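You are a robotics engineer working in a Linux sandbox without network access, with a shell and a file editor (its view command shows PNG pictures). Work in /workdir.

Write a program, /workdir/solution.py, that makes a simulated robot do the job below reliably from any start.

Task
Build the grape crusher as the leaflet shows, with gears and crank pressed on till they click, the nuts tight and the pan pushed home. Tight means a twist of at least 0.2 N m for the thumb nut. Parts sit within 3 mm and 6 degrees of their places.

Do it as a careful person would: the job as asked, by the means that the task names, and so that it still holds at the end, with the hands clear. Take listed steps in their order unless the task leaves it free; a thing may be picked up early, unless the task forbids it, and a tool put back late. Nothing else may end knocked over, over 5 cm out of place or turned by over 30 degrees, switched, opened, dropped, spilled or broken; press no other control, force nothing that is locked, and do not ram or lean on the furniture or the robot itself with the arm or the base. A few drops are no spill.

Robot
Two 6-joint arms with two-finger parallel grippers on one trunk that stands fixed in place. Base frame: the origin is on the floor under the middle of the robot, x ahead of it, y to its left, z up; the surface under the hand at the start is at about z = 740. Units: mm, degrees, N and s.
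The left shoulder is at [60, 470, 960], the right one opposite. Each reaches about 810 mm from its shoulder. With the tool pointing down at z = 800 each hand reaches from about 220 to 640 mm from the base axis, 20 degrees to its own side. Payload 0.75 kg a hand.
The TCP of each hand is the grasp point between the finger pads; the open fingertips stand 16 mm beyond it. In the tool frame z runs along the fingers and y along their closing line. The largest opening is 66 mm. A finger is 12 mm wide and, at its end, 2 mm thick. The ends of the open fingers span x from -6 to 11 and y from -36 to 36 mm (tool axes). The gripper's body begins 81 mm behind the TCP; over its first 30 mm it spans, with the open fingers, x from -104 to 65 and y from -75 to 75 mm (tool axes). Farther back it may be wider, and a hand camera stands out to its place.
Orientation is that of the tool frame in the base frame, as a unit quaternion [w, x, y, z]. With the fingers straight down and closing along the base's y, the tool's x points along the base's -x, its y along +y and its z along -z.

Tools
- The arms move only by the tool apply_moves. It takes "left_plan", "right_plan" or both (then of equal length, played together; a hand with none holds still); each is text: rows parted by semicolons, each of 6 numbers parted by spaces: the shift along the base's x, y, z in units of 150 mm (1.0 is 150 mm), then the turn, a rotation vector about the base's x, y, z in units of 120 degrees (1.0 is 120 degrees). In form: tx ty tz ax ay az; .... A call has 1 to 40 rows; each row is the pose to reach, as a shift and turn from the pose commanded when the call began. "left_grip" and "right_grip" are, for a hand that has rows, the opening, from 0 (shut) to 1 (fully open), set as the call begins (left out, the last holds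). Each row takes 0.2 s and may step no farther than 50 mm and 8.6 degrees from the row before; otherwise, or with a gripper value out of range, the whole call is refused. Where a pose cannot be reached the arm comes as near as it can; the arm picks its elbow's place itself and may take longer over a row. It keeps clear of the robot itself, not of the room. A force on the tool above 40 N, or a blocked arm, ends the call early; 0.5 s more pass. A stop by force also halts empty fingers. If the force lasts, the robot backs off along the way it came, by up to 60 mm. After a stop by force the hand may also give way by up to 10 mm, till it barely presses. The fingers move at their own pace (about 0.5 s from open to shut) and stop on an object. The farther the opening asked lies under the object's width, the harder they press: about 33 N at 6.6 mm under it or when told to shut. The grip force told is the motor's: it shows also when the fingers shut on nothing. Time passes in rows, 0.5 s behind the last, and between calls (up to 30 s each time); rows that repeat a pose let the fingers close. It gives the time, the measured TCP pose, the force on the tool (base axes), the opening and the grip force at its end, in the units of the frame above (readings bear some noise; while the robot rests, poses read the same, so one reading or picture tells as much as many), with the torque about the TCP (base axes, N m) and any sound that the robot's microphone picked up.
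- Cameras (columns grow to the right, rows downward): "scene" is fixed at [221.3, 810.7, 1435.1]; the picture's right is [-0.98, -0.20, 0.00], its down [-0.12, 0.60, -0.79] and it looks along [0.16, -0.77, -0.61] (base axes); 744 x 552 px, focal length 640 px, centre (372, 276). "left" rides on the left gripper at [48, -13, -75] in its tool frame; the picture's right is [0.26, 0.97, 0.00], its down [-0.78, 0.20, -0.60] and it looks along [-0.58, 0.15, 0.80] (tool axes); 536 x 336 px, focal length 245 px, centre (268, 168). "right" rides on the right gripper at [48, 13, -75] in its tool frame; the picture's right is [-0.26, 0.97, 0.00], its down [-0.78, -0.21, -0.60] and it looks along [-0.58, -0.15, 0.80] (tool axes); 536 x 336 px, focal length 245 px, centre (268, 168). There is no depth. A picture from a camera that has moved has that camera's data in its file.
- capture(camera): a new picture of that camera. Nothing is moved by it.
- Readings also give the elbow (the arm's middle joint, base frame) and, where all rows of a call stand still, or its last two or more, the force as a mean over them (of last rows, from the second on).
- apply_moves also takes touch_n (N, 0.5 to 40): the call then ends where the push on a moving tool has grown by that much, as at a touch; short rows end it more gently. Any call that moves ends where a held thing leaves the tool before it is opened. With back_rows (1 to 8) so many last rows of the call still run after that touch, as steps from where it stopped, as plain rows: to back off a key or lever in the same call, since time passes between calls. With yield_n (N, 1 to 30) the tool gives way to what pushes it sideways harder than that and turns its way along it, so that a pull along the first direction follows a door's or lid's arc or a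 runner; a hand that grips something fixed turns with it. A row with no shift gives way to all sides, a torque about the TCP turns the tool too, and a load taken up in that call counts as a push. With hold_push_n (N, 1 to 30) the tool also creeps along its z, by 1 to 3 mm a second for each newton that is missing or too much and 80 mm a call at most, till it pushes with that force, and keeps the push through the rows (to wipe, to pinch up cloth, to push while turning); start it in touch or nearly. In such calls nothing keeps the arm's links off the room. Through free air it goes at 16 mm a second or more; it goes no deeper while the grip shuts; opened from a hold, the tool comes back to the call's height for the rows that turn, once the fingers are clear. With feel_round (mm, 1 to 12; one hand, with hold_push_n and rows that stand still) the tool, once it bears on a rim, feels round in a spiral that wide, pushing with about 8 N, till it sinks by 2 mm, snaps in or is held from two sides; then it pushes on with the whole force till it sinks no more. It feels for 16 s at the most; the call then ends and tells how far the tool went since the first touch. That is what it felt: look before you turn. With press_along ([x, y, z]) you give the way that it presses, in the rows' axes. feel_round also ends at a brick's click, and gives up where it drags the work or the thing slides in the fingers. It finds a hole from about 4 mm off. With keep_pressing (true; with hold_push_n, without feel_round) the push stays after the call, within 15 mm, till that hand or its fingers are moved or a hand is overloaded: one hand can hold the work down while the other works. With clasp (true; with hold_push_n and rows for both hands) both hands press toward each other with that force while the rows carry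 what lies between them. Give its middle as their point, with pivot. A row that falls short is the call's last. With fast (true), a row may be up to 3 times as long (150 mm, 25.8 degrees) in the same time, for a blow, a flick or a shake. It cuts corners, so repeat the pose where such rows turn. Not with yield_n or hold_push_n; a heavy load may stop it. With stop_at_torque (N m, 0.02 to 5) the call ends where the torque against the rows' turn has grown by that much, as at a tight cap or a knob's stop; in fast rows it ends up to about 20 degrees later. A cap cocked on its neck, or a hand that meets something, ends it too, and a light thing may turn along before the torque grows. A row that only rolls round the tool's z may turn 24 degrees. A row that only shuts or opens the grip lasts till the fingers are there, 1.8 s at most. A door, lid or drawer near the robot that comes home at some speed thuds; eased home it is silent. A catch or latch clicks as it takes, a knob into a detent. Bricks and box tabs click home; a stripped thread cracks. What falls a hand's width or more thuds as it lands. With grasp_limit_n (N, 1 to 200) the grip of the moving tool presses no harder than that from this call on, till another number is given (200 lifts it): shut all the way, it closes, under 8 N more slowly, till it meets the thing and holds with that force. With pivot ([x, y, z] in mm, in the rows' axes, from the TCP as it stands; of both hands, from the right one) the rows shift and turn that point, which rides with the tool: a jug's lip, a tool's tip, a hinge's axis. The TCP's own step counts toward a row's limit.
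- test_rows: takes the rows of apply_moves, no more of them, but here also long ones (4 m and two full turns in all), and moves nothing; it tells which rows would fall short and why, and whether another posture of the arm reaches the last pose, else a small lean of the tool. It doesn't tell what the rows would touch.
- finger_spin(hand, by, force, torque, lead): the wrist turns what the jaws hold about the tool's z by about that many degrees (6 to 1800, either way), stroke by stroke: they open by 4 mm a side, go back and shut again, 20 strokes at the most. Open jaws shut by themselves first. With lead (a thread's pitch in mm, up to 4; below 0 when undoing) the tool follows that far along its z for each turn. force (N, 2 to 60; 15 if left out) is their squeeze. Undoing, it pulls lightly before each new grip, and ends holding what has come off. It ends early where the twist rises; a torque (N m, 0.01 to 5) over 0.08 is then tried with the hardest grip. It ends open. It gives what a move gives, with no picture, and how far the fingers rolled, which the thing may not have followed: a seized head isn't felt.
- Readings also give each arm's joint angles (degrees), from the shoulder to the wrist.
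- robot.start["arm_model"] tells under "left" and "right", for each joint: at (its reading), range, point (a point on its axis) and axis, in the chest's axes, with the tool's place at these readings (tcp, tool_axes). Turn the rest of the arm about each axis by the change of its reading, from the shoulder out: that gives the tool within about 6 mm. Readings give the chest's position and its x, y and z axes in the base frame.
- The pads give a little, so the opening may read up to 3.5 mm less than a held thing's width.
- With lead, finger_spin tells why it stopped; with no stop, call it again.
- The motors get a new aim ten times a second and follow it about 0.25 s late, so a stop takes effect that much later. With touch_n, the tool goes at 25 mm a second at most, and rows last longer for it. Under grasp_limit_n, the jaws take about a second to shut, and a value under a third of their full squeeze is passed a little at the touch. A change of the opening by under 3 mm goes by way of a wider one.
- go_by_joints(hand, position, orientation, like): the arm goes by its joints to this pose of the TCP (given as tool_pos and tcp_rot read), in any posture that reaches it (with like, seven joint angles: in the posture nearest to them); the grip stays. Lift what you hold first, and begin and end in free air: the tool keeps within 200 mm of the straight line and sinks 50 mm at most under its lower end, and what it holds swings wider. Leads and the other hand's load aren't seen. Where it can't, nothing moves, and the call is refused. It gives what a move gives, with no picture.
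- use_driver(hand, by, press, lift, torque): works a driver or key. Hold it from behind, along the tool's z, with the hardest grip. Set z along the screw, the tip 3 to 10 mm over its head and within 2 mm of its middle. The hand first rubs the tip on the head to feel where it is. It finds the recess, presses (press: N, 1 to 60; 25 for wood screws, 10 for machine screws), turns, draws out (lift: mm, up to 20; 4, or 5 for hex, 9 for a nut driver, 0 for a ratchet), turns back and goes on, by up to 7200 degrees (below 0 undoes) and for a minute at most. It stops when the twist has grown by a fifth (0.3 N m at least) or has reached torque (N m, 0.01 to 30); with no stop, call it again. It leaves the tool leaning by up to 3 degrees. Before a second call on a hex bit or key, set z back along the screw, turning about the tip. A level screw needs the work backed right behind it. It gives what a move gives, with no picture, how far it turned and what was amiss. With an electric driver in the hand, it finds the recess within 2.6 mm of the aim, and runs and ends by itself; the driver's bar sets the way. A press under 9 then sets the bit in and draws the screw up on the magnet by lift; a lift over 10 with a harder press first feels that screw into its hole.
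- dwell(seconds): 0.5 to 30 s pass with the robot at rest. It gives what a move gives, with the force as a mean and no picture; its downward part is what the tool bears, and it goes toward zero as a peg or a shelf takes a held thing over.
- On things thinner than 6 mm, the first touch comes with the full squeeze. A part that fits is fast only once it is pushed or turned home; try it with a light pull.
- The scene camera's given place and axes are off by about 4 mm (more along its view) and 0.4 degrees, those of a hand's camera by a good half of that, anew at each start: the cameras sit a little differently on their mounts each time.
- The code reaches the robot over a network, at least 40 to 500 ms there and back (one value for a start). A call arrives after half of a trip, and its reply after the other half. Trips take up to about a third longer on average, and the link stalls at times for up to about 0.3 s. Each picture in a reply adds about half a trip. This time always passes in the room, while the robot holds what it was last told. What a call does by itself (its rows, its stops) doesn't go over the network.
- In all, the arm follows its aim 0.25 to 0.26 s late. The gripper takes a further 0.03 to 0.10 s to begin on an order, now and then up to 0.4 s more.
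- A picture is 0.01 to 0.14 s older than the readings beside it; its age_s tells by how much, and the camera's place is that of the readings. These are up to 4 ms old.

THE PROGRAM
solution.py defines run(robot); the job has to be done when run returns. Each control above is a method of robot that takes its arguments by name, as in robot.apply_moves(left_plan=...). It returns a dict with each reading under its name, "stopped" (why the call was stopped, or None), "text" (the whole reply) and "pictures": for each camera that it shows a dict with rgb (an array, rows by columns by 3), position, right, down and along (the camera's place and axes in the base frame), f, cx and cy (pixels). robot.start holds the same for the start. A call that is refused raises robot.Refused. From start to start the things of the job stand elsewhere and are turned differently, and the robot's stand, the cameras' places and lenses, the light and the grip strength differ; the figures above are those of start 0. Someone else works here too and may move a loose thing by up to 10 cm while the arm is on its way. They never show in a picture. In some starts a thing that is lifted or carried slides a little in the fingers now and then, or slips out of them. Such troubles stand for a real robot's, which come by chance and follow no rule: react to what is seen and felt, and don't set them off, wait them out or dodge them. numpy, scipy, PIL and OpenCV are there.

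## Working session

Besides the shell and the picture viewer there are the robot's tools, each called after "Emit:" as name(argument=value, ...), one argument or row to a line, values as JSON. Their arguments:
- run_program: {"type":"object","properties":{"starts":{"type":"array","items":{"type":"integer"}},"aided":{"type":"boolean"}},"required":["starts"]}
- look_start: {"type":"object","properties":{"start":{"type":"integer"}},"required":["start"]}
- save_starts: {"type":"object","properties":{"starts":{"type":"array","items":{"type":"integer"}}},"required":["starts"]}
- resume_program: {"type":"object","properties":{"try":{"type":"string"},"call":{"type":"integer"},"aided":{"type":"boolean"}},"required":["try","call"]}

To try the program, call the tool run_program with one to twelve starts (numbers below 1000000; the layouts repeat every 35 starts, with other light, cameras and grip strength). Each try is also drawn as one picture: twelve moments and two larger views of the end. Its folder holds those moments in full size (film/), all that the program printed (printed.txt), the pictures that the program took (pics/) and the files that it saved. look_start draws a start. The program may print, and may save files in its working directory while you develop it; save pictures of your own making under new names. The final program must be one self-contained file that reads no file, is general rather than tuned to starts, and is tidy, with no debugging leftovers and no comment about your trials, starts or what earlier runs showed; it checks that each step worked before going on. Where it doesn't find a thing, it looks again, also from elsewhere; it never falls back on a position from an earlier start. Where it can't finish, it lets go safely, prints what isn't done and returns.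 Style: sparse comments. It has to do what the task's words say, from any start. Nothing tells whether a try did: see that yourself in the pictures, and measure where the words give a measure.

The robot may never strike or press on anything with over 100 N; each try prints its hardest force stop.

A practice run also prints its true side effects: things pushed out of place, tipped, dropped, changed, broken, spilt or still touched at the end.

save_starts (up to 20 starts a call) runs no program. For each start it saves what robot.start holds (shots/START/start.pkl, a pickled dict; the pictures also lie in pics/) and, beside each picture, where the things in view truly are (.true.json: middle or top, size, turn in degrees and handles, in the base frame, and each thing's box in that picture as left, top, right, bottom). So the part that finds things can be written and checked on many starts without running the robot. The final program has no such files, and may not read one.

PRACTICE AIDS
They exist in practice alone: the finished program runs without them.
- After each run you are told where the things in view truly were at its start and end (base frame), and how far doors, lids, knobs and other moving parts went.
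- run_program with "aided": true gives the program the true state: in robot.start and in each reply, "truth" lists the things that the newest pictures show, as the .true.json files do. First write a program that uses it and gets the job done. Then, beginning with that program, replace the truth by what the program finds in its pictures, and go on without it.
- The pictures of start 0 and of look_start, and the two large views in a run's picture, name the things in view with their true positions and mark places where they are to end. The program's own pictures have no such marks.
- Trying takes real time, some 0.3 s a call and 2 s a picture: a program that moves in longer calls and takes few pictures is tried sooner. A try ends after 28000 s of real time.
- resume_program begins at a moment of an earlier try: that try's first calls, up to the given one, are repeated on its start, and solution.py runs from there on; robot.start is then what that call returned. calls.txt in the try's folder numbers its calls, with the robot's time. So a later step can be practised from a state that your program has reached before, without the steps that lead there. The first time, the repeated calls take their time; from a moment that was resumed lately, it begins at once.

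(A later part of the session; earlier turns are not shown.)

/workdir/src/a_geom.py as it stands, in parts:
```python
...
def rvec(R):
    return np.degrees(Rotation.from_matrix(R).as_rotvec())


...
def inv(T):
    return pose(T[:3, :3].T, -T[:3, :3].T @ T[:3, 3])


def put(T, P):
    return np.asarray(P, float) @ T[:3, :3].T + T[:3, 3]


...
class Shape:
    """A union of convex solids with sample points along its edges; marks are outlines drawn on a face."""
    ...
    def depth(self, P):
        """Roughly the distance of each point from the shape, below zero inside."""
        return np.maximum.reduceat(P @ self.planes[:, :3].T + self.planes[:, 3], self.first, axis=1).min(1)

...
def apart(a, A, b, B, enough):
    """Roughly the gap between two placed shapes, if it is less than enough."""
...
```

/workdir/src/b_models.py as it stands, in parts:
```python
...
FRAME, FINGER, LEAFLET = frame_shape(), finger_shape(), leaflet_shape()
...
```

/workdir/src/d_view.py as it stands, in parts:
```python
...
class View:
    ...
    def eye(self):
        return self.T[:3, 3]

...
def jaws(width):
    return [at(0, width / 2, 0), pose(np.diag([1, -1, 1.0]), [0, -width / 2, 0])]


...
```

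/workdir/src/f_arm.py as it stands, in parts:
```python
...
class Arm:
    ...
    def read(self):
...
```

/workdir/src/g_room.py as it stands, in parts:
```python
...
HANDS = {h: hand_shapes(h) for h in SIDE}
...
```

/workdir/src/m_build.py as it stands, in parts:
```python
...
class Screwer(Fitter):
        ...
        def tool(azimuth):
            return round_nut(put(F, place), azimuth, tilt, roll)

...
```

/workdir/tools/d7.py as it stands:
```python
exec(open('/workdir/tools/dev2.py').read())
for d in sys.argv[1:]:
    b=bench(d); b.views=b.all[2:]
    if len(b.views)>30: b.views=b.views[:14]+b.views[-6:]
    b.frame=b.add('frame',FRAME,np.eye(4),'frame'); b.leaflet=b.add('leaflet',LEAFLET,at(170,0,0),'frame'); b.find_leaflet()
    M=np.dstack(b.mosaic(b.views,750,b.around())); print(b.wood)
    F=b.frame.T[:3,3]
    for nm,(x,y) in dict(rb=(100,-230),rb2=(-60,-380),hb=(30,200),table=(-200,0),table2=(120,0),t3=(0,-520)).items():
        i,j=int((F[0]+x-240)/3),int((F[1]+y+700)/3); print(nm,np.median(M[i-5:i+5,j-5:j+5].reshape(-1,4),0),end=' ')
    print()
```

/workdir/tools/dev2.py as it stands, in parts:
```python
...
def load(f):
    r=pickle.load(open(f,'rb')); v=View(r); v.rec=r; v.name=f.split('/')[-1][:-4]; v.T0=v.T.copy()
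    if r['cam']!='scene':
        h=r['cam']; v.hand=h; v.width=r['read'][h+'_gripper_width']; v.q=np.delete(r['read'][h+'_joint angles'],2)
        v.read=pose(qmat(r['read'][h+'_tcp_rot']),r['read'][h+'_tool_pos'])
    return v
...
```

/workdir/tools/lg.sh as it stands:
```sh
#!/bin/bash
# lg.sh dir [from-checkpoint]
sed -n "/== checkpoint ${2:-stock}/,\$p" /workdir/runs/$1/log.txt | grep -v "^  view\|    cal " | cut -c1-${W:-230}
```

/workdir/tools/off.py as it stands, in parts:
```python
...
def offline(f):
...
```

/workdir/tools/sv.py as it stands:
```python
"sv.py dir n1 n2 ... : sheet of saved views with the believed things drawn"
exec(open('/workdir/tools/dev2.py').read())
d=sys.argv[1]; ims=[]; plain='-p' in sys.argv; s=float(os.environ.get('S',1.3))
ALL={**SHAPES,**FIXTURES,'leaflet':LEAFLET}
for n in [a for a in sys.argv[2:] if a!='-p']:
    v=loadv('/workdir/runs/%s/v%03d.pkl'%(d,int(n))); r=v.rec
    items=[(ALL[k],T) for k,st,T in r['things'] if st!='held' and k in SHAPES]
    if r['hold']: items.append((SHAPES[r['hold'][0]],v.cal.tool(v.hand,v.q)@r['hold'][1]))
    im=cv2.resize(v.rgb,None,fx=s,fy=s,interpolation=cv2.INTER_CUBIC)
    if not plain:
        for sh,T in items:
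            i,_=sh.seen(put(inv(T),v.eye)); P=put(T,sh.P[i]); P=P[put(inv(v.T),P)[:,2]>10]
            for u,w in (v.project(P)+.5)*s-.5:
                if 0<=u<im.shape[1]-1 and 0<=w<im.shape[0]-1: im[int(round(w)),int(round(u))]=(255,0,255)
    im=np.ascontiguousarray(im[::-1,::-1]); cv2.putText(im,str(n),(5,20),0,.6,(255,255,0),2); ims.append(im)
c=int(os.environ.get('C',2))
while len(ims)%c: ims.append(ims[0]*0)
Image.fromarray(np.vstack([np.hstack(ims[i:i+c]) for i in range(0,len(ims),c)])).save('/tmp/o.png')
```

```bash
cd /workdir; W=190 tools/lg.sh 037_start39 pan | head -90; echo ------; W=190 tools/lg.sh 037_start46 stock | head -70
```

```text
== checkpoint pan call 131 t 259.00
  inspect ('block',) [567.38 123.34 749.18] -> block [566.82 123.67 748.57] [1.   0.02 0.  ] 0.72 0.86 clue 1.00 
  best_plan block loose [566.82 123.67 748.57] 26.06 [('start:l/w27/l15/tw12', 'table:l/w27/l14'), ('table:r/w16/l44', 'table:r/w16/l45'), ('table:r/w18/l30', 'goal:r/w18/l59')] (8.6s cpu-wa
  close_on block width 27.50 of 27.80 miss [ 0.32 -0.68 -0.75] 
    hold block sup 0.72 size 291 change [-2.33  1.53  7.98  0.27 -0.35 -0.31] width 27.40
  best_plan block held [567.25 124.08 749.99] 23.98 [('start:l/w27/l12', 'table:l/w27/l13'), ('table:r/w16/l44', 'table:r/w16/l45'), ('table:r/w18/l30', 'goal:r/w18/l59')] (8.1s cpu-wall)
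  set_down done t 320.10 
  best_plan block loose [356.61 110.58 749.67] 17.98 [('start:r/w16/l44', 'table:r/w16/l45'), ('table:r/w18/l30', 'goal:r/w18/l59')] (4.0s cpu-wall)
  close_on block width 16.10 of 16.60 miss [-0.7   1.06  0.73] 
  best_plan block held [355.52 109.81 748.14] 13.46 [('start:r/w16/l45', 'table:r/w16/l44'), ('table:r/w18/l30', 'goal:r/w18/l59')] 
  set_down done t 359.20 
  best_plan block loose [356.01 -48.06 755.17] 8.20 [('start:r/w18/l29', 'goal:r/w18/l59')] 
  close_on block width 17.30 of 18 miss [ 0.27 -0.86 -0.22] 
  best_plan block held [355.55 -47.96 753.43] 7.43 [('start:r/w18/l150', 'goal:r/w18/l60')] 
    peck from [ 0.4   0.52  0.63 -1.15  2.35  8.43] aside [-0.  0. -0.]
    peck to [-1.67  2.87  9.69] left 9.69 seen [ 1.14  0.03  1.19 -1.82  2.41 10.  ] [-5.5 -0.8 16.3] T[48, 23, 129] y91 t1
    peck from [ 0.43 -0.35  0.08 -0.29  1.12  8.57] aside [-0.  0. -0.]
    peck to [0.74 1.47 9.61] left 9.61 seen [ 0.97 -0.76 -0.02  0.61  1.54  9.73] [-7.  -5.9 18.2] T[51, 23, 129] y90 t1
    peck from [-1.45  1.99 -1.91  2.34 -2.76  5.1 ] aside [-0.  0. -0.]
    peck to [ 2.59 -2.44  5.32] left 5.32 seen [-0.66  0.85 -1.72  2.81 -2.03  5.07] [ 2.2 -5.4  7.2] T[53, 19, 124] y89 t2
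    peck from [-0.76  0.62  0.29 -0.22  0.91  7.09] aside [-0.  0. -0.]
    peck to [1.25 1.77 8.16] left 8.16 seen [ 0.29 -0.05  0.08  1.17  1.46  8.22] [ 5.  -0.8 10.4] T[51, 22, 128] y90 t1
    peck from [ 0.19  0.4   0.07 -0.35 -0.11  7.58] aside [-0.  0. -0.]
    peck to [ 2.   -1.04  6.44] left 6.44 seen [ 0.32  0.29 -0.01  2.   -0.96  6.24] [ 3.9 -0.7  3.6] T[52, 20, 126] y90 t1
    peck from [-0.62  0.93  0.29 -2.8   3.58  6.73] aside [-0.  0. -0.]
    peck to [1.05 2.51 8.03] left 8.03 seen [0.21 0.2  0.74 0.78 2.04 8.07] [-6.3 -1.7  5.9] T[51, 23, 128] y91 t1
    peck from [0.25 0.04 0.07 0.42 0.68 8.41] aside [-0.  0. -0.]
    peck to [0.73 1.02 9.02] left 9.02 seen [ 0.59 -0.21  0.    0.99  1.11  9.14] [ 0.3 -0.5  6.5] T[51, 22, 129] y90 t1
    peck from [-0.63  0.58 -0.46  0.32  0.7   8.06] aside [-0.  0. -0.]
    peck to [1.53 1.43 7.41] left 7.41 seen [-0.3   0.17 -0.47  1.73  1.59  7.42] [ 4.6 -0.1  4.4] T[52, 23, 127] y90 t1
    peck from [ 0.15 -0.23 -0.03  0.23  0.28  7.81] aside [-0.  0. -0.]
    peck to [0.67 0.38 8.1 ] left 8.10 seen [ 0.46 -0.23 -0.15  0.42  0.2   8.19] [-7.6 -6.2  8.3] T[51, 21, 128] y90 t1
    peck from [-0.36  0.98  0.03  0.69 -0.89  8.1 ] aside [-0.2 -0.2 -0. ]
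    peck to [ 1.81 -1.58  5.18] left 5.18 seen [ 0.01  0.46 -0.2   1.94 -1.66  5.2 ] [9.9 4.6 3. ] T[52, 20, 125] y90 t1
TROUBLE block1 a block does not go in
  regain done t 469.90 
  best_plan block held [355.55 -47.96 753.43] 13.88 [('start:r/w18/l149', 'table:r/w18/l30'), ('table:r/w18/l30', 'goal:r/w18/l59')] 
  set_down done t 483.10 
  best_plan block loose [355.33 -47.44 752.69] 8.23 [('start:r/w18/l30', 'goal:r/w18/l59')] 
  close_on block width 17.20 of 18 miss [ 1.62  1.09 -1.25] 
  best_plan block held [355.17 -47.64 752.68] 7.99 [('start:r/w18/l29', 'goal:r/w18/l60')] 
    peck from [0.12 0.11 0.09 0.11 0.33 8.19] aside [-0.  0. -0.]
    peck to [0.7  1.5  9.37] left 9.37 seen [ 0.87 -0.49  0.41  0.52  1.52  9.59] [-4.8 -2.9  9. ] T[51, 23, 129] y91 t1
    peck from [-0.01 -0.14  0.25  0.39 -0.08  7.82] aside [-0.  0. -0.]
    peck to [1.83 0.53 9.32] left 9.32 seen [ 0.63 -0.44 -0.14  1.72  0.32  9.14] [-7.7 -3.1  9.8] T[52, 21, 129] y90 t1
    peck from [-0.45  1.07 -0.55  0.41  1.16  8.81] aside [-0.  0. -0.]
    peck to [0.76 1.6  8.48] left 8.48 seen [ 0.43  0.15 -0.49  0.92  1.71  8.66] [4.8 1.1 7.7] T[51, 23, 128] y90 t1
    peck from [ 0.11  0.3  -0.28 -0.84  0.54  8.26] aside [-0.  0. -0.]
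    peck to [-0.16  1.29  8.96] left 8.96 seen [ 0.63 -0.07 -0.26 -0.31  1.14  8.9 ] [-10.6  -6.2  10.8] T[50, 22, 129] y90 t1
    peck from [-0.22  0.21  0.13 -0.31  0.22  7.54] aside [-0.  0. -0.]
    peck to [1.14 1.41 8.5 ] left 8.50 seen [ 0.23  0.   -0.03  1.07  1.19  8.37] [-11.9  -6.5  10.6] T[51, 22, 128] y90 t1
    peck from [ 0.29  0.05 -0.26  0.23 -0.02  8.32] aside [-0.  -0.2 -0. ]
    peck to [0.82 0.77 9.12] left 9.12 seen [ 0.75 -0.2  -0.2   0.85  0.63  9.19] [-3.2 -2.  10.2] T[51, 22, 129] y90 t1
    peck from [-0.06  0.17  0.27 -0.44 -0.19  7.78] aside [-0.  -0.2 -0. ]
    peck to [1.64 0.74 8.55] left 8.55 seen [ 0.39  0.2  -0.09  1.42  0.76  8.56] [-9.6 -5.9 13.1] T[52, 22, 128] y90 t1
    peck from [ 0.13 -0.01 -0.34  0.72 -0.26  8.33] aside [-0.  -0.2 -0. ]
    peck to [1.11 0.03 8.73] left 8.73 seen [ 0.36 -0.04 -0.41  1.21  0.06  8.6 ] [-1.1 -1.2 12.7] T[52, 21, 128] y90 t1
    peck from [ 0.26  0.02 -0.11 -0.11 -0.56  8.31] aside [-0.2 -0.2 -0. ]
    peck to [ 0.05 -0.08  8.92] left 8.92 seen [ 0.66  0.1  -0.18  0.26 -0.27  9.05] [-6.7 -5.3 17.1] T[51, 21, 129] y90 t1
    peck from [-1.37  1.38 -0.89  1.19 -2.34  4.79] aside [-0.6 -0.2 -0. ]
    peck to [ 2.52 -2.62  5.62] left 5.62 seen [-0.91  0.79 -1.58  2.61 -2.05  5.79] [ 3.1 -4.9 10.5] T[53, 19, 125] y89 t2
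TROUBLE block1 a block does not go in
  ! regain a block did not come away
TROUBLE block1 a block did not come away
  regain done t 582.30 
  best_plan block loose [396.74  50.87 748.22] inf [] (21.7s cpu-wall)
    nudge [-0.38  0.92  0.  ] 50 right [ 0.    0.64 -0.77]
  inspect ('block',) [377.61  97.06 748.22] -> block [379.55  86.71 748.11] [ 0.01 -0.    1.  ] 0.66 0.82 clue 1.00 
  best_plan block loose [379.55  86.71 748.11] inf [] (21.1s cpu-wall)
    nudge [-0.71  0.71  0.  ] 50 right [ 0.    0.64 -0.77]
  inspect ('block',) [344.2  122.07 748.11] -> block [348.03 123.16 747.75] [ 0. -0.  1.] 0.70 0.83 clue 1.00 
  best_plan block loose [348.03 123.16 747.75] inf [] (18.8s cpu-wall)
    nudge [-0.71  0.71  0.  ] 50 left [-0.3   0.17 -0.94]
  inspect ('block',) [312.68 158.52 747.75] -> block [326.72 142.37 747.82] [ 0.   -0.01  1.  ] 0.65 0.83 clue 1.00 
  best_plan block loose [326.72 142.37 747.82] inf [] (19.5s cpu-wall)
    nudge [-0.71  0.71  0.  ] 50 left [-0.13  0.48 -0.87]
  inspect ('block',) [291.37 177.73 747.82] -> block [299.8  174.05 748.25] [ 0. -0.  1.] 0.70 0.85 clue 1.00 
  best_plan block loose [299.8  174.05 748.25] inf [] (18.2s cpu-wall)
    nudge [-0.71  0.71  0.  ] 50 left [-0.32  0.56 -0.77]
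  TEXT 411 heard: thud
  inspect ('block',) [264.45 209.4  748.25] -> 
  inspect ('nut', 'block') [341.84 343.12 752.9 ] -> 
  inspect ('nut', 'block') [341.84 343.12 752.9 ] -> 
TROUBLE block1 not found: block
  ! inspect no hand can look at a place
  ! regain no hand can look at a place
TROUBLE block1 no hand can look at a place
  ! inspect no hand can look at a place
  ! regain no hand can look at a place
TROUBLE block1 no hand can look at a place
------
== checkpoint stock call 43 t 82.30
  inspect ('block',) [436.68 -52.7  748.96] -> block [436.47 -52.04 747.03] [-0. -0.  1.] 0.51 0.74 clue 1.00 
  best_plan block loose [436.47 -52.04 747.03] 1.01 [('start:r/w18/l0', 'table:r/w18/l0')] 
  close_on block width 17.20 of 18 miss [-0.44 -0.02 -1.35] 
  best_plan block held [436.01 -52.62 748.46] 0.87 [('start:r/w18/l1', 'table:r/w18/l0')] 
  set_down done t 155.50 
  inspect ('pan',) [534.88 328.53 774.74] -> pan [535.73 327.79 771.07] [ 0.02 -0.    1.  ] 0.66 0.76 clue 0.48 
  best_plan pan loose [535.73 327.79 771.07] 4.94 [('start:l/w2/l10', 'table:l/w2/l9'), ('table:r/w2/l0', 'goal:r/w2/l1')] 
TROUBLE pan a pan has moved
  regain done t 178.00 
  inspect ('pan',) [535.73 327.79 771.07] -> 
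TROUBLE pan a pan was not where it had been seen
  regain done t 186.70 
  inspect ('pan',) [524.91 240.64 777.35] -> pan [528.83 240.98 771.08] [ 0.03 -0.    1.  ] 0.74 0.80 clue 0.46 
  best_plan pan loose [528.83 240.98 771.08] 4.72 [('start:l/w2/l10', 'table:l/w2/l9'), ('table:r/w2/l0', 'goal:r/w2/l1')] 
  close_on pan width 2.70 of 2 miss [ 0.34 -1.4  -0.36] 
  best_plan pan held [529.43 240.13 770.87] 4.71 [('start:l/w2/l11', 'table:l/w2/l10'), ('table:r/w2/l0', 'goal:r/w2/l1')] 
  set_down done t 214.80 
  best_plan pan loose [435.38 -48.21 760.29] 0.91 [('start:r/w2/l1', 'goal:r/w2/l1')] 
  close_on pan width 2.60 of 2 miss [0.12 0.76 0.27] 
  best_plan pan held [434.92 -46.88 758.52] 0.56 [('start:r/w2/l2', 'goal:r/w2/l1')] 
    peck from [  0.12  -0.01   0.17 -48.7   -0.23   0.13] aside [ 0.  0. -0.]
    peck to [-46.14  -2.3   -3.5 ] left 46.14 seen [ -0.2   -0.2   -0.39 -46.08  -2.06  -2.78] [-6.9 -6.5  0.5] T[-121, -4, 34] y-90 t1
    peck from [ -0.5    0.28  -0.2  -48.16   0.08  -0.24] aside [ 0.  0. -0.]
    frame [-0.07 -0.49  0.16  1.62  0.97 -1.6 ]
    peck to [-44.48  -1.08  -0.49] left 44.48 seen [  0.26   0.57  -0.11 -45.76  -2.36   2.83] [ 1.3  1.4 -0.2] T[-120, -3, 35] y-90 t2
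    peck from [  0.11  -0.03   0.08 -49.24   0.3   -0.19] aside [ 0.   0.2 -0. ]
    peck to [-46.8    1.31   0.26] left 46.80 seen [  0.09  -1.24   0.18 -45.42   2.55  -3.34] [-0.4 -0.2  0.5] T[-120, 1, 33] y-90 t1
    peck from [  0.15  -0.05  -0.01 -48.06   0.34   0.34] aside [ 0.  0. -0.]
    peck to [ 1.87  0.84 -0.53] left -1.87 seen [-0.42  0.99  0.43  0.83 -0.08 -0.02] [-5.9 -6.1 -0.4] T[-73, -1, 35] y-90 t2
    poke plan right 1.08 [ 0.87  0.   -0.5 ] [-79.6  -0.   31. ]
    poke right [-80.14   3.49  30.41] [-8.4 -4.3  3.7] 0.56
    found pan 0.57 529 [1.84 0.11 0.51 0.12 0.22 0.37]
== checkpoint pan call 154 t 283.30
  inspect ('block',) [475.47  83.33 748.23] -> block [475.26  83.47 747.22] [ 0.01 -0.02  1.  ] 0.59 0.75 clue 1.00 
  best_plan block loose [475.26  83.47 747.22] inf [] (15.7s cpu-wall)
    nudge [-0.92 -0.38  0.  ] 50 left [-0.04 -0.17 -0.98]
  inspect ('block',) [429.07  64.34 747.22] -> block [431.24  73.58 748.33] [0.01 0.01 1.  ] 0.58 0.79 clue 1.00 
  best_plan block loose [431.24  73.58 748.33] inf [] (8.1s cpu-wall)
    nudge [-0.92  0.38  0.  ] 50 right [ 0.    0.64 -0.77]
  inspect ('block',) [385.05  92.71 748.33] -> block [403.71  91.15 748.11] [-0.   -0.01  1.  ] 0.59 0.79 clue 1.00 
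  best_plan block loose [403.71  91.15 748.11] inf [] (9.0s cpu-wall)
    nudge [-0.92  0.38  0.  ] 50 right [ 0.    0.64 -0.77]
  inspect ('block',) [357.52 110.28 748.11] -> block [366.35 114.24 748.36] [ 0.01 -0.01  1.  ] 0.59 0.76 clue 1.00 
  best_plan block loose [366.35 114.24 748.36] inf [] (14.3s cpu-wall)
    nudge [-0.71  0.71  0.  ] 50 right [ 0.    0.77 -0.64]
  inspect ('block',) [330.99 149.6  748.36] -> block [336.96 146.6  748.11] [ 0.01 -0.01  1.  ] 0.57 0.76 clue 1.00 
  best_plan block loose [336.96 146.6  748.11] inf [] (13.6s cpu-wall)
    nudge [-0.71  0.71  0.  ] 50 left [-0.35  0.35 -0.87]
  TEXT 205 heard: thud, thud
  inspect ('block',) [301.6  181.96 748.11] -> 
  inspect ('nut', 'block') [409.05 124.45 758.5 ] -> block [415.52 119.04 747.59] [-0.03 -0.    1.  ] 0.57 0.76 clue 1.00 
  inspect ('nut', 'block') [425.71 144.05 756.34] -> block [415.26 119.54 747.86] [0.01 0.   1.  ] 0.55 0.77 clue 1.00 
  inspect ('nut', 'block') [710.71 613.9  749.88] -> 
  inspect ('nut', 'block') [747.51 603.66 744.84] -> 
TROUBLE block1 not found: block
  ! inspect no hand can look at a place
  ! regain no hand can look at a place
TROUBLE block1 no hand can look at a place
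  inspect ('nut', 'block') [642.83 522.04 743.64] -> 
  ! inspect no hand can look at a place
  ! regain no hand can look at a place
TROUBLE block1 no hand can look at a place
  ! inspect no hand can look at a place
  ! regain no hand can look at a place
TROUBLE block1 no hand can look at a place
  inspect ('nut', 'block') [ 531.14 -208.85  768.21] -> 
  inspect ('nut', 'block') [750.88 572.25 749.1 ] -> 
  inspect ('nut', 'block') [729.88 602.69 749.91] -> 
  inspect ('nut', 'block') [740.07 609.86 752.7 ] -> 
```

```bash
cd /workdir; ls runs/037_start39 | grep -v "^v[0-9]" | head -30; grep -n "view\|peck" runs/037_start39/log.txt | sed -n '/call 1[89][0-9]/,$p' | head -30 | cut -c1-150; cat src/b_models.py; cat src/c_kin.py
```

```text
cal.pkl
calls.txt
ck_pan.pkl
ck_stock.pkl
film
film.png
log.txt
moves.pkl
pics
printed.txt
solution.py
144:  view 54 right t 373.00 call 181
146:  view 55 right t 380.10 call 183
147:  view 56 right t 381.60 call 185
148:    peck from [ 0.4   0.52  0.63 -1.15  2.35  8.43] aside [-0.  0. -0.]
149:  view 57 right t 389.50 call 193
150:    peck to [-1.67  2.87  9.69] left 9.69 seen [ 1.14  0.03  1.19 -1.82  2.41 10.  ] [-5.5 -0.8 16.3] T[48, 23, 129] y91 t1
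151:    peck from [ 0.43 -0.35  0.08 -0.29  1.12  8.57] aside [-0.  0. -0.]
152:  view 58 right t 398.00 call 202
153:    peck to [0.74 1.47 9.61] left 9.61 seen [ 0.97 -0.76 -0.02  0.61  1.54  9.73] [-7.  -5.9 18.2] T[51, 23, 129] y90 t1
154:    peck from [-1.45  1.99 -1.91  2.34 -2.76  5.1 ] aside [-0.  0. -0.]
155:  view 59 right t 408.60 call 211
156:    peck to [ 2.59 -2.44  5.32] left 5.32 seen [-0.66  0.85 -1.72  2.81 -2.03  5.07] [ 2.2 -5.4  7.2] T[53, 19, 124] y89 t2
157:    peck from [-0.76  0.62  0.29 -0.22  0.91  7.09] aside [-0.  0. -0.]
158:  view 60 right t 418.10 call 220
159:    peck to [1.25 1.77 8.16] left 8.16 seen [ 0.29 -0.05  0.08  1.17  1.46  8.22] [ 5.  -0.8 10.4] T[51, 22, 128] y90 t1
160:    peck from [ 0.19  0.4   0.07 -0.35 -0.11  7.58] aside [-0.  0. -0.]
161:  view 61 right t 424.00 call 226
162:    peck to [ 2.   -1.04  6.44] left 6.44 seen [ 0.32  0.29 -0.01  2.   -0.96  6.24] [ 3.9 -0.7  3.6] T[52, 20, 126] y90 t1
163:    peck from [-0.62  0.93  0.29 -2.8   3.58  6.73] aside [-0.  0. -0.]
164:  view 62 right t 435.00 call 235
165:    peck to [1.05 2.51 8.03] left 8.03 seen [0.21 0.2  0.74 0.78 2.04 8.07] [-6.3 -1.7  5.9] T[51, 23, 128] y91 t1
166:    peck from [0.25 0.04 0.07 0.42 0.68 8.41] aside [-0.  0. -0.]
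167:  view 63 right t 443.80 call 244
168:    peck to [0.73 1.02 9.02] left 9.02 seen [ 0.59 -0.21  0.    0.99  1.11  9.14] [ 0.3 -0.5  6.5] T[51, 22, 129] y90 t1
169:    peck from [-0.63  0.58 -0.46  0.32  0.7   8.06] aside [-0.  0. -0.]
170:  view 64 right t 452.20 call 253
171:    peck to [1.53 1.43 7.41] left 7.41 seen [-0.3   0.17 -0.47  1.73  1.59  7.42] [ 4.6 -0.1  4.4] T[52, 23, 127] y90 t1
172:    peck from [ 0.15 -0.23 -0.03  0.23  0.28  7.81] aside [-0.  0. -0.]
173:  view 65 right t 457.90 call 259
174:    peck to [0.67 0.38 8.1 ] left 8.10 seen [ 0.46 -0.23 -0.15  0.42  0.2   8.19] [-7.6 -6.2  8.3] T[51, 21, 128] y90 t1


# ---------------------------------------------------------------- shapes (x away from the robot, y to its left, as built in)

def frame_shape():
    S = [box(-92, 66, -100, 100, 0, 9), box(44, 56, -92, 92, 9, 87), box(-56, -44, -92, 92, 57, 87)]
    for s in (-1, 1):
        for t in (-1, 1):
            S.append(prism([(t * 92, 87), (t * 31.5, 87), (t * 31.5, 112.5), (t * 32.7, 115), (t * 92, 115)], 0, s * 44, s * 56))
            S.append(cyl(2, np.array([s * 50, t * 80, 0]), 2.8, 115, 142, 16))
        S.append(prism([(-10.5, 87), (10.5, 87), (10.5, 112.5), (9.3, 115), (-9.3, 115), (-10.5, 112.5)], 0, s * 44, s * 56))
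        S.append(prism([(-56, s * 92), (-56, s * 47.5), (-53, s * 45.5), (-44, s * 45.5), (-44, s * 92)], 2, 9, 57))
        S += [box(-44, 44, s * 92, s * 84, 9, 115), box(-44, 44, s * 45.5, s * 51, 9, 57)]
    return Shape(S, 4)


def finger_shape():
    blade = [(x, y, 16) for x in (8.36, -1.54) for y in (-0.12, 1.17)]
    blade += [(21.75, 5.87, -54), (-26.95, 7, -54), (18.98, 23.89, -36.52), (-19.61, 23.89, -36.52), (21.75, 24.83, -54), (-26.95, 24.83, -54)]
    return Shape([np.array(blade), cyl(1, np.array([18.8, 0, -49.7]), 8.3, 6.2, 26, 18), box(-18, 19.2, 7.3, 25.7, -81, -54)], 2)


def roller_board_shape():
    S = [box(-119.7, 179.5, -227.3, 31.7, 0, 10.5)]
    for x, y in itertools.product((-50, 50), (0, -70)):
        S.append(box(x - 4, x + 4, y - 14, y + 14, 10.5, 30))
        S += [prism([(y + t * 14, 30), (y + t * 5.6, 30), (y + t * 5.6, 36), (y + t * 7.8, 40.7), (y + t * 14, 40.7)], 0, x - 4, x + 4) for t in (-1, 1)]
    for y in (-136.1, -200.1):
        S += [box(50.3, 61.7, y - 10.8, y + 10.8, 10.5, 69.5), cyl(0, np.array([0, y, 56.3]), 3.3, 30.5, 50.3, 12)]
    return Shape(S, 4)


def hopper_board_shape():
    return Shape([box(-76, 223.3, -41.7, 217.5, 0, 10.5), box(23.6, 35.3, -10.8, 10.8, 10.5, 95), cyl(0, Z * 82, 3.3, 2, 23.6, 12)], 4)


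def leaflet_shape():
    shape = Shape([prism([(0, 4), (150, 264), (190, 4)], 1, -211, 211)], 8)
    shape.keep(shape.P[:, 0] < shape.P[:, 2] * 0.577)
    return shape


def pan_shape():
    S = [box(-48, 48, -42.4, 42.4, -21.6, -19.6), box(-73.6, -49.8, -8, 8, -7, 7)]
    for s in (-1, 1):
        S += [box(s * 47.8, s * 49.8, -40.4, 40.4, -21.6, 21.6), box(-45.8, 45.8, s * 42.4, s * 44.4, -21.6, 21.6)]
        S += [prism(np.array([(49.8, 40.4), (48.6, 43.2), (45.8, 44.4), (45.8, 42.4), (47.8, 40.4)]) * [s, t], 2, -21.6, 21.6) for t in (-1, 1)]
    return Shape(S, 3)


def hopper_shape():
    S, rims = [], ((38.6, 33.1, 1.7), (44.8, 42, 47.8))
    for s in (-1, 1):
        S += [box(s * 38.6, s * 57, -90.2, 90.2, 0, 1.7), box(-38.6, 38.6, s * 33.1, s * 90.2, 0, 1.7)]
        S.append(np.array([(s * (x + d), t * (y + d), z) for x, y, z in rims for d in (0, 1.7) for t in (-1, 1)]))
        S.append(np.array([(t * (x + d), s * (y + d), z) for x, y, z in rims for d in (0, 1.7) for t in (-1, 1)]))
    return Shape(S, 3, [(ring(2, np.array([x, y, 1.7]), 3.7, 12), Z) for x, y in STUDS])


def block_shape():
    S = [box(-9, 9, -10, 10, -8.3, -0.9)]
    for s in (-1, 1):
        S.append(prism([(s * 10, -0.9), (s * 5.4, -0.9), (s * 5.4, 4.8), (s * 10, 8.3)], 0, -9, 9))
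        S += [box(t * 9, t * 6.4, s * 10, s * 13.9, -8.3, 8.3) for t in (-1, 1)]
    return Shape(S, 1.5)


def roller_shape(tip, radius):
    o = np.zeros(3)
    return Shape([cyl(0, o, 19.6, -39.6, 39.6, 32), cyl(0, o, 5, -60.3, 60, 16), cyl(0, o, radius, -tip, -60.3, 16)], 3)


def bar_shape():
    holes = [(ring(2, np.array([0, y, z]), 3.6, 12), n) for y in (-80, 80) for z, n in ((9, Z), (0.5, -Z))]
    shape = Shape([box(-7, 7, -90, 90, 0.5, 9)] + [box(-5.4, 5.4, s * 11.4, s * 30.7, -9, 0.5) for s in (-1, 1)], 3, holes)
    shape.length[np.abs(shape.P[:, 1]) > 75] *= 2.5
    return shape


def gear_shape(bore):
    tooth = prism([(16.8, 2.9), (21, 1.7), (23.4, 0.8), (23.4, -0.8), (21, -1.7), (16.8, -2.9)], 0, -5.35, 5.35)
    S = [cyl(0, np.zeros(3), 17.8, -5.35, 5.35)] + [tooth @ rot(X, 30 * k).T for k in range(12)]
    return Shape(S, 2.5, [(ring(0, s * 5.35 * X, bore, 16), s * X) for s in (-1, 1)])


def crank_shape():
    knob = np.vstack([cyl(0, Z * -46.3, 8.7, -30.2, -8.8, 16), cyl(0, Z * -46.3, 7, -35.2, -2.8, 16)])
    S = [cyl(0, np.zeros(3), 10.6, -9.2, 9.2), box(-2.8, 4.8, -6.6, 6.6, -51.2, 0), knob]
    return Shape(S, 2, [(ring(0, s * 9.2 * X, 6, 16), s * X) for s in (-1, 1)])


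def nut_shape():
    o = np.zeros(3)
    return Shape([cyl(2, o, 12.9, -3, 8), cyl(2, o, 6.5, -8, -3, 16)], 2, [(ring(2, s * 8 * Z, 3, 12), s * Z) for s in (-1, 1)])


STUDS = list(itertools.product((50, -50), (80, -80)))
FRAME, FINGER, LEAFLET = frame_shape(), finger_shape(), leaflet_shape()
FIXTURES = {'frame': FRAME, 'roller board': roller_board_shape(), 'hopper board': hopper_board_shape()}
SHAPES = {'pan': pan_shape(), 'hopper': hopper_shape(), 'block': block_shape(), 'bar': bar_shape(), 'nut': nut_shape(),
          'short roller': roller_shape(70.3, 4.1), 'long roller': roller_shape(90.5, 4.8),
          'yellow gear': gear_shape(5), 'red gear': gear_shape(5.9), 'crank': crank_shape()}


# ---------------------------------------------------------------- the arms' geometry

SIDE = {'left': -1, 'right': 1}
RANGE = np.array([[-100, -90, 24, -145, 10, -168], [110, 68, 168, 145, 119, 168.0]])
DOWN = np.diag([-1.0, 1.0, -1.0])
STIFFNESS = np.array([1.15, 3.5, 2.8, 1.1, 1.2, 0.38])  # N m a degree
TIP = np.array([2.5, 0, 16.0])
UPPER, FORE, HAND = np.array([59.6, 0, 299.9]), 300.0, 199.7


def shoulder(h):
    return np.array([60, -470 * SIDE[h], 960.0])


def chain(h, q):
    """The tool's pose, and each joint's axis and a point on it."""
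    s = SIDE[h]
    A = rot(Z, s * q[0]) @ rot(Y, q[1])
    B = A @ rot(Y, q[2])
    C = B @ rot(Z, s * q[3])
    R = C @ rot(Y, q[4]) @ rot(Z, s * q[5])
    base = shoulder(h)
    elbow = base + A @ UPPER
    wrist = elbow + B[:, 2] * FORE
    axes = np.array([s * Z, A[:, 1], A[:, 1], s * B[:, 2], C[:, 1], s * R[:, 2]])
    return pose(R, wrist + R[:, 2] * HAND), axes, np.array([base, base, elbow, wrist, wrist, wrist])


def fk(h, q):
    return chain(h, q)[0]


def jacobian(h, q):
    T, axes, points = chain(h, q)
    return np.hstack([axes, np.cross(axes, T[:3, 3] - points) * math.pi / 180]).T


def ik(h, T):
    """The joint angles for the poses T with the elbow up and the wrist unflipped; NaN where they are out of reach."""
    s, R = SIDE[h], T[..., :3, :3]
    x, y, z = np.moveaxis(T[..., :3, 3] - R[..., 2] * HAND - shoulder(h), -1, 0)
    upper, kink = norm(UPPER), math.atan2(UPPER[0], UPPER[2])
    d = np.sqrt(x * x + y * y + z * z)
    d = np.where((d > 130) & (d < upper + FORE - 0.3), d, np.nan)
    q0 = np.arctan2(y, x)
    q1 = np.arctan2(np.hypot(x, y), z) - np.arccos((upper ** 2 + d * d - FORE ** 2) / (2 * upper * d)) - kink
    q2 = math.pi + kink - np.arccos((upper ** 2 + FORE ** 2 - d * d) / (2 * upper * FORE))
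    c0, s0, c, n = (f(a)[..., None] for a in (q0, q1 + q2) for f in (np.cos, np.sin))
    out, side = c0 * R[..., 0, :] + s0 * R[..., 1, :], c0 * R[..., 1, :] - s0 * R[..., 0, :]
    up, along = c * out - n * R[..., 2, :], n * out + c * R[..., 2, :]
    q3, q4, q5 = np.arctan2(side[..., 2], up[..., 2]), np.arccos(np.clip(along[..., 2], -1, 1)), np.arctan2(along[..., 1], -along[..., 0])
    return np.degrees(np.stack([s * q0, q1, q2, s * q3, q4, s * q5], -1))


def within_reach(h, T):
    """The pose T, drawn toward the shoulder if the arm would have to stretch for it."""
    out = T[:3, 3] - T[:3, 2] * HAND - shoulder(h)
    return shifted(T, -unit(out) * max(norm(out) - 599, 0))


def strain(q):
    """How awkward a posture is: 0 well inside the joints' working range, infinite outside it."""
    room = np.minimum(q - RANGE[0], RANGE[1] - q)
    cost = np.maximum(1 - room / [20, 15, 25, 60, 20, 25], 0) ** 2 @ [1, 1, 2, 1, 1, 1]
    return np.where((room > 0).all(-1), cost, np.inf)


def leverage(h, q):
    """Each joint's share of the arm's weight, about 1 with the arm stretched out level."""
    T, axes, points = chain(h, q)
    masses = [(1, (points[1] + points[2]) / 2, 0.8), (2, (points[2] + points[3]) / 2, 0.9), (4, T[:3, 3] - T[:3, 2] * 120, 0.9)]
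    torque = np.zeros(6)
    for last, p, m in masses:
        torque[:last + 1] += m * (np.cross(p - points, -Z) * axes).sum(1)[:last + 1]
    return torque / [1, 1200, 500, 72, 72, 1]
```

View /workdir/runs/037_start39/film.png

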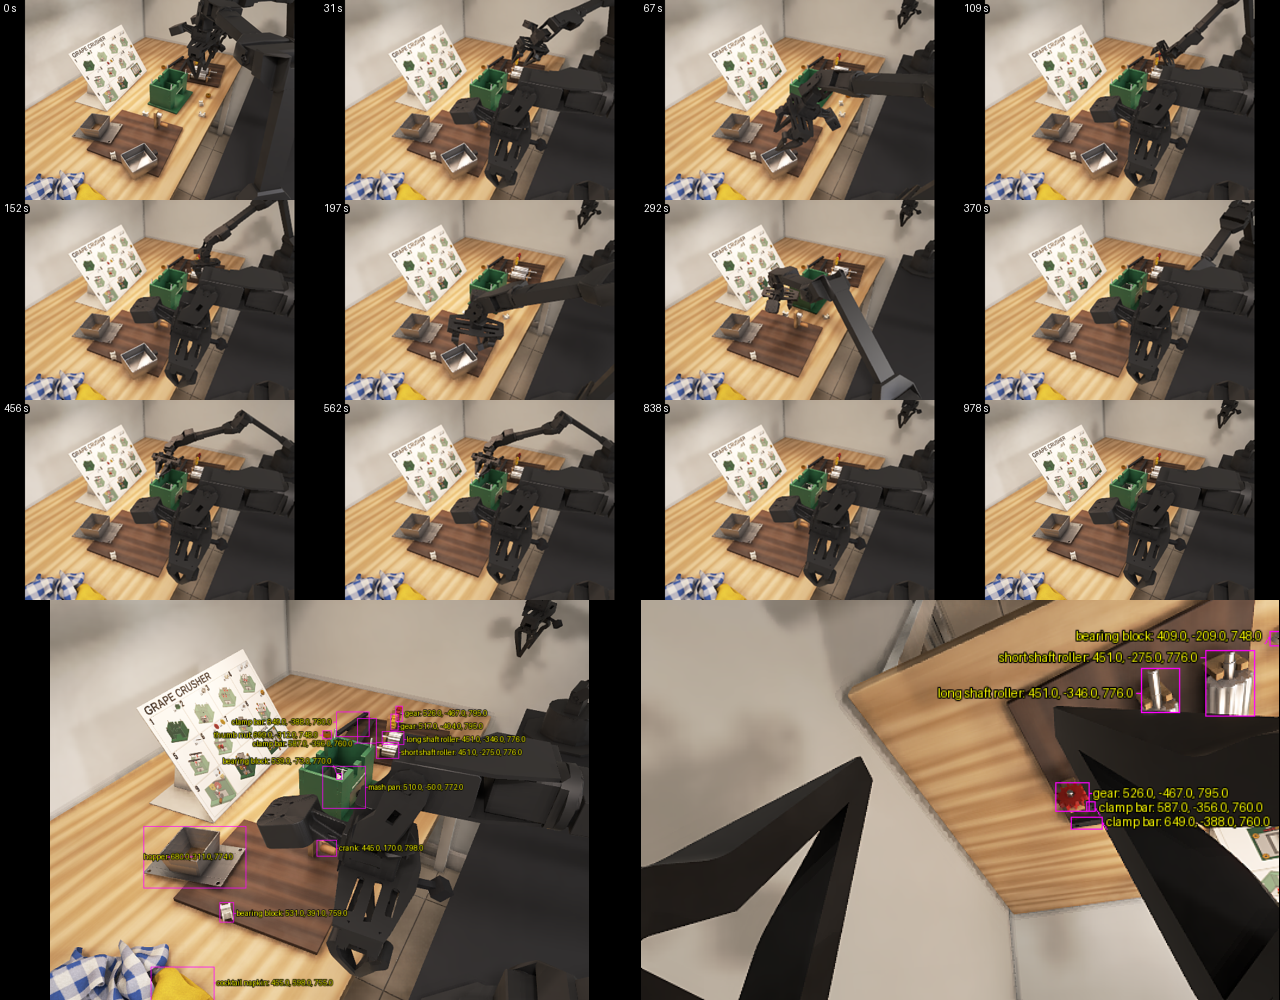

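```bash
cd /workdir; S=1.3 C=2 python tools/sv.py 037_start39 56 57 59 62; ls runs/037_start39/film; cat tools/off.py; cat /tmp/d7.py
```

```text
00_0s.png
01_31s.png
02_67s.png
03_109s.png
04_152s.png
05_197s.png
06_292s.png
07_370s.png
08_456s.png
09_562s.png
10_838s.png
11_978s.png
exec(open('/workdir/tools/dev2.py').read())
def say(*a): print(*a)
def leg(g): return '%s:%s/w%d/lean%d' % (g.station.role, g.arm.h[0], g.width, angle(g.T[:3, 2], -Z))
_x=open('/workdir/src/x_dev.py').read(); exec(_x[_x.index('def restore'):].split('\n#--')[0])
class Still(Exception): pass
def offline(f):
    st=pickle.load(open(f,'rb')); start={}
    for h,d in st['arms'].items():
        T=fk(h,d['q']); x,y,z,w=Rotation.from_matrix(T[:3,:3]).as_quat()
        start.update({h+'_tcp_rot':[w,x,y,z],h+'_tool_pos':T[:3,3],h+'_joint angles':np.insert(d['q'],2,0),h+'_force':[0,0,0],h+'_wrist_torque':[0,0,0],h+'_gripper_width':d['width']})
    R=type('R',(),dict(start=start))(); b=Builder(R); restore(b,st)
    for a in b.arms.values():
        def follow(path,*x,a=a,**k): a.q=np.array(path[-1]); print('  follow',a.h,len(path),a.T[:3,3])
        a.follow=follow; a.set_posture=lambda q:None
    return b
exec(open('/workdir/tools/off.py').read())
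b=offline('/workdir/runs/034_start9/ck_yellow.pkl')
red=[t for t in b.things if t.kind=='red gear'][0]
yel=[t for t in b.things if t.kind=='yellow gear'][0]
ph=15 - math.degrees(math.atan2(yel.local[2, 1], yel.local[1, 1]))
goals=[b.goal(pose(rot(X, ph), [-65.7, -21, AXIS]), -(37.2) * X)]
def show(t,goals):
    t0=time.time(); legs,p=b.best_plan(t,goals); print(t.kind,t.T[:3,3],round(p,2),[(leg(a),leg(c)) for a,c in legs or []],'%.1fs'%(time.time()-t0))
show(red,goals)
for p in ([400,-100,0],[480,-330,0],[600,-200,0],[380,100,0]):
    red.put_at(b.laid(red.shape,onto(-X,Z),np.array(p))); red.way=25*Z; show(red,goals)
cr=[t for t in b.things if t.kind=='crank'][0]
goals = [b.goal(pose(rot(X, a), [-80.3, -21, AXIS]), -27 * X, (a / 60) ** 2) for a in range(-48, 49, 12)]
show(cr,goals)
for up,_ in SIDES_UP['crank']:
  for a in (0,120,240):
    cr.put_at(b.laid(cr.shape,rot(Z,a)@onto(up,Z),np.array([380,-100,0]))); cr.way=25*Z; show(cr,goals)
b=offline('/workdir/runs/034_start12/ck_stock.pkl')
r=pickle.load(open(sorted(glob.glob('/workdir/runs/034_start12/v*.pkl'))[-1],'rb'))
arm=b.arms['right']; arm.q=r['q']; arm.width=r['width']; b.arms['left'].q=PARKED.copy(); t0=time.time(); b.park(arm); print(time.time()-t0)
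```

View /tmp/o.png

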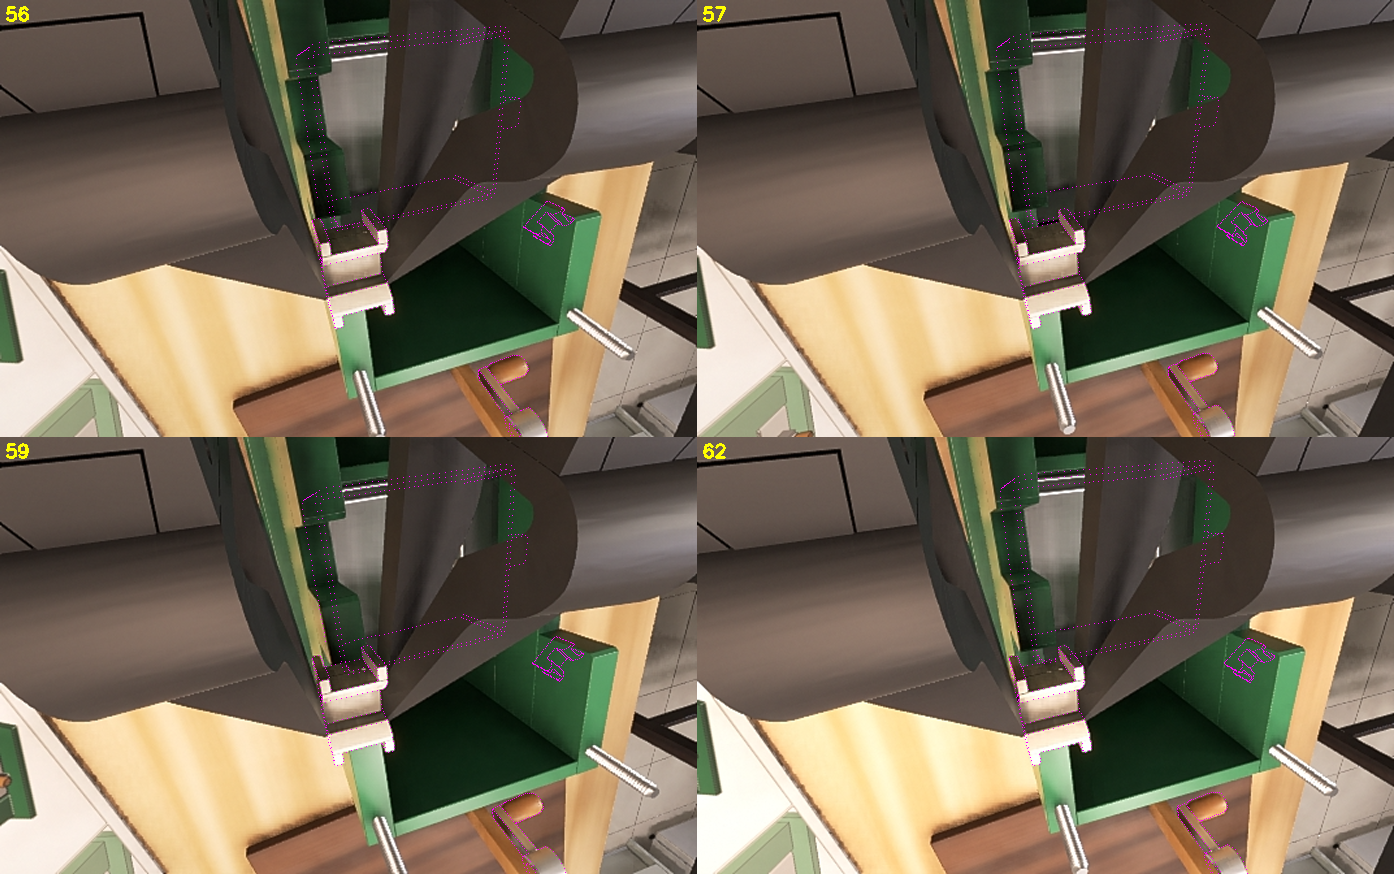

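```bash
cd /workdir; python -c "
import cv2
a=cv2.imread('runs/037_start39/film/08_456s.png'); print(a.shape)
h,w=a.shape[:2]
c=a[int(h*.05):int(h*.6),int(w*.35):int(w*.8)]
cv2.imwrite('/tmp/o.png',cv2.resize(c,None,fx=3,fy=3,interpolation=cv2.INTER_CUBIC))"
cat > /tmp/d20.py <<'E'
exec(open('/workdir/tools/off.py').read())
b=offline('/workdir/runs/037_start39/ck_pan.pkl')
print(b.frame.T[:3,3], rvec(b.frame.T[:3,:3]))
for n in (57,59,62):
    r=pickle.load(open('/workdir/runs/037_start39/v%03d.pkl'%n,'rb'))
    b.cal.x=r['x']
    T=b.cal.tool('right',r['q']); L=inv(b.frame.T)@T
    print(n,r['q'],'\n',L[:3].round(2))
    finger,body=HANDS['right']
    for k,S in enumerate(body.solids):
        sh=Shape([S],3); P=put(L,sh.dots); d=FRAME.depth(P); print('  body',k,d.min().round(1),P[d.argmin()].round(0), apart(sh,L,FRAME,np.eye(4),50))
    for J in jaws(r['width']):
        for k,S in enumerate(finger.solids):
            sh=Shape([S],1.5); P=put(L@J,sh.dots); d=FRAME.depth(P); print('  finger',k,d.min().round(1),P[d.argmin()].round(0), apart(sh,L@J,FRAME,np.eye(4),50))
E
python /tmp/d20.py
```

```text
(400, 640, 3)
[536.19 -48.4  740.  ] [0.   0.   0.33]
57 [24.87 64.75 36.99 66.27 66.15 93.24] 
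 [[ -0.02   1.    -0.02  48.28]
 [  0.49   0.03   0.87  12.35]
 [  0.87   0.    -0.49 132.29]]
  body 0 17.0 [ 49. -60. 153.] 17.036514801005694
  body 1 17.6 [ 33. -85. 160.] 12.947529294840876
  body 2 30.8 [  50. -114.  162.] 30.830897124074156
  body 3 12.7 [  67. -105.  128.] 12.732476337800449
  body 4 64.4 [ 69. -39. 206.] 50
  finger 0 8.1 [ 62.  14. 123.] 8.095537799557718
  finger 1 49.6 [ 64. -29. 175.] 49.613922296844905
  finger 2 18.3 [ 66. -67. 157.] 17.61523234360375
  finger 0 8.0 [ 39.  14. 123.] 8.041903855530855
  finger 1 49.0 [ 35. -30. 174.] 49.04091296332548
  finger 2 17.0 [ 35. -67. 156.] 17.01803193292163
59 [24.91 62.83 40.67 65.   62.98 94.78] 
 [[  0.02   1.     0.02  52.25]
 [  0.52  -0.03   0.85   7.5 ]
 [  0.85  -0.01  -0.52 127.83]]
  body 0 13.0 [ 49. -64. 150.] 12.966528020547685
  body 1 16.0 [ 65. -89. 158.] 13.445056946057917
  body 2 34.7 [  51. -118.  162.] 34.67886638079469
  body 3 16.6 [  26. -109.  131.] 16.578609022106576
  body 4 61.3 [ 71. -42. 203.] 50
  finger 0 5.4 [ 61.  14. 117.] 5.355788105739194
  finger 1 45.7 [ 66. -34. 168.] 45.71734628889729
  finger 2 15.5 [ 66. -71. 154.] 14.25396508602968
  finger 0 3.1 [ 43.  11. 118.] 3.1391880844750304
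  finger 1 45.9 [ 37. -33. 169.] 45.91155783769518
  finger 2 15.3 [ 35. -71. 155.] 14.287756436940452
62 [24.99 64.93 36.36 64.96 65.54 94.82] 
 [[ -0.01   1.    -0.01  51.03]
 [  0.51   0.01   0.86  12.1 ]
 [  0.86   0.    -0.51 130.77]]
  body 0 17.0 [ 50. -60. 152.] 16.96927346536203
  body 1 17.7 [ 31. -85. 160.] 12.953539937540882
  body 2 30.7 [  51. -114.  163.] 30.730285697756045
  body 3 13.3 [  68. -105.  128.] 13.338989894797322
  body 4 63.7 [ 71. -38. 206.] 50
  finger 0 6.6 [ 61.  13. 122.] 6.620031215724154
  finger 1 48.9 [ 66. -21. 164.] 48.86237565934229
  finger 2 19.6 [ 68. -67. 156.] 17.60183532329833
  finger 0 6.6 [ 41.  13. 122.] 6.615838011827435
  finger 1 48.9 [ 17. -22. 164.] 48.851700088804336
  finger 2 16.1 [ 36. -67. 156.] 16.06799139026991
```

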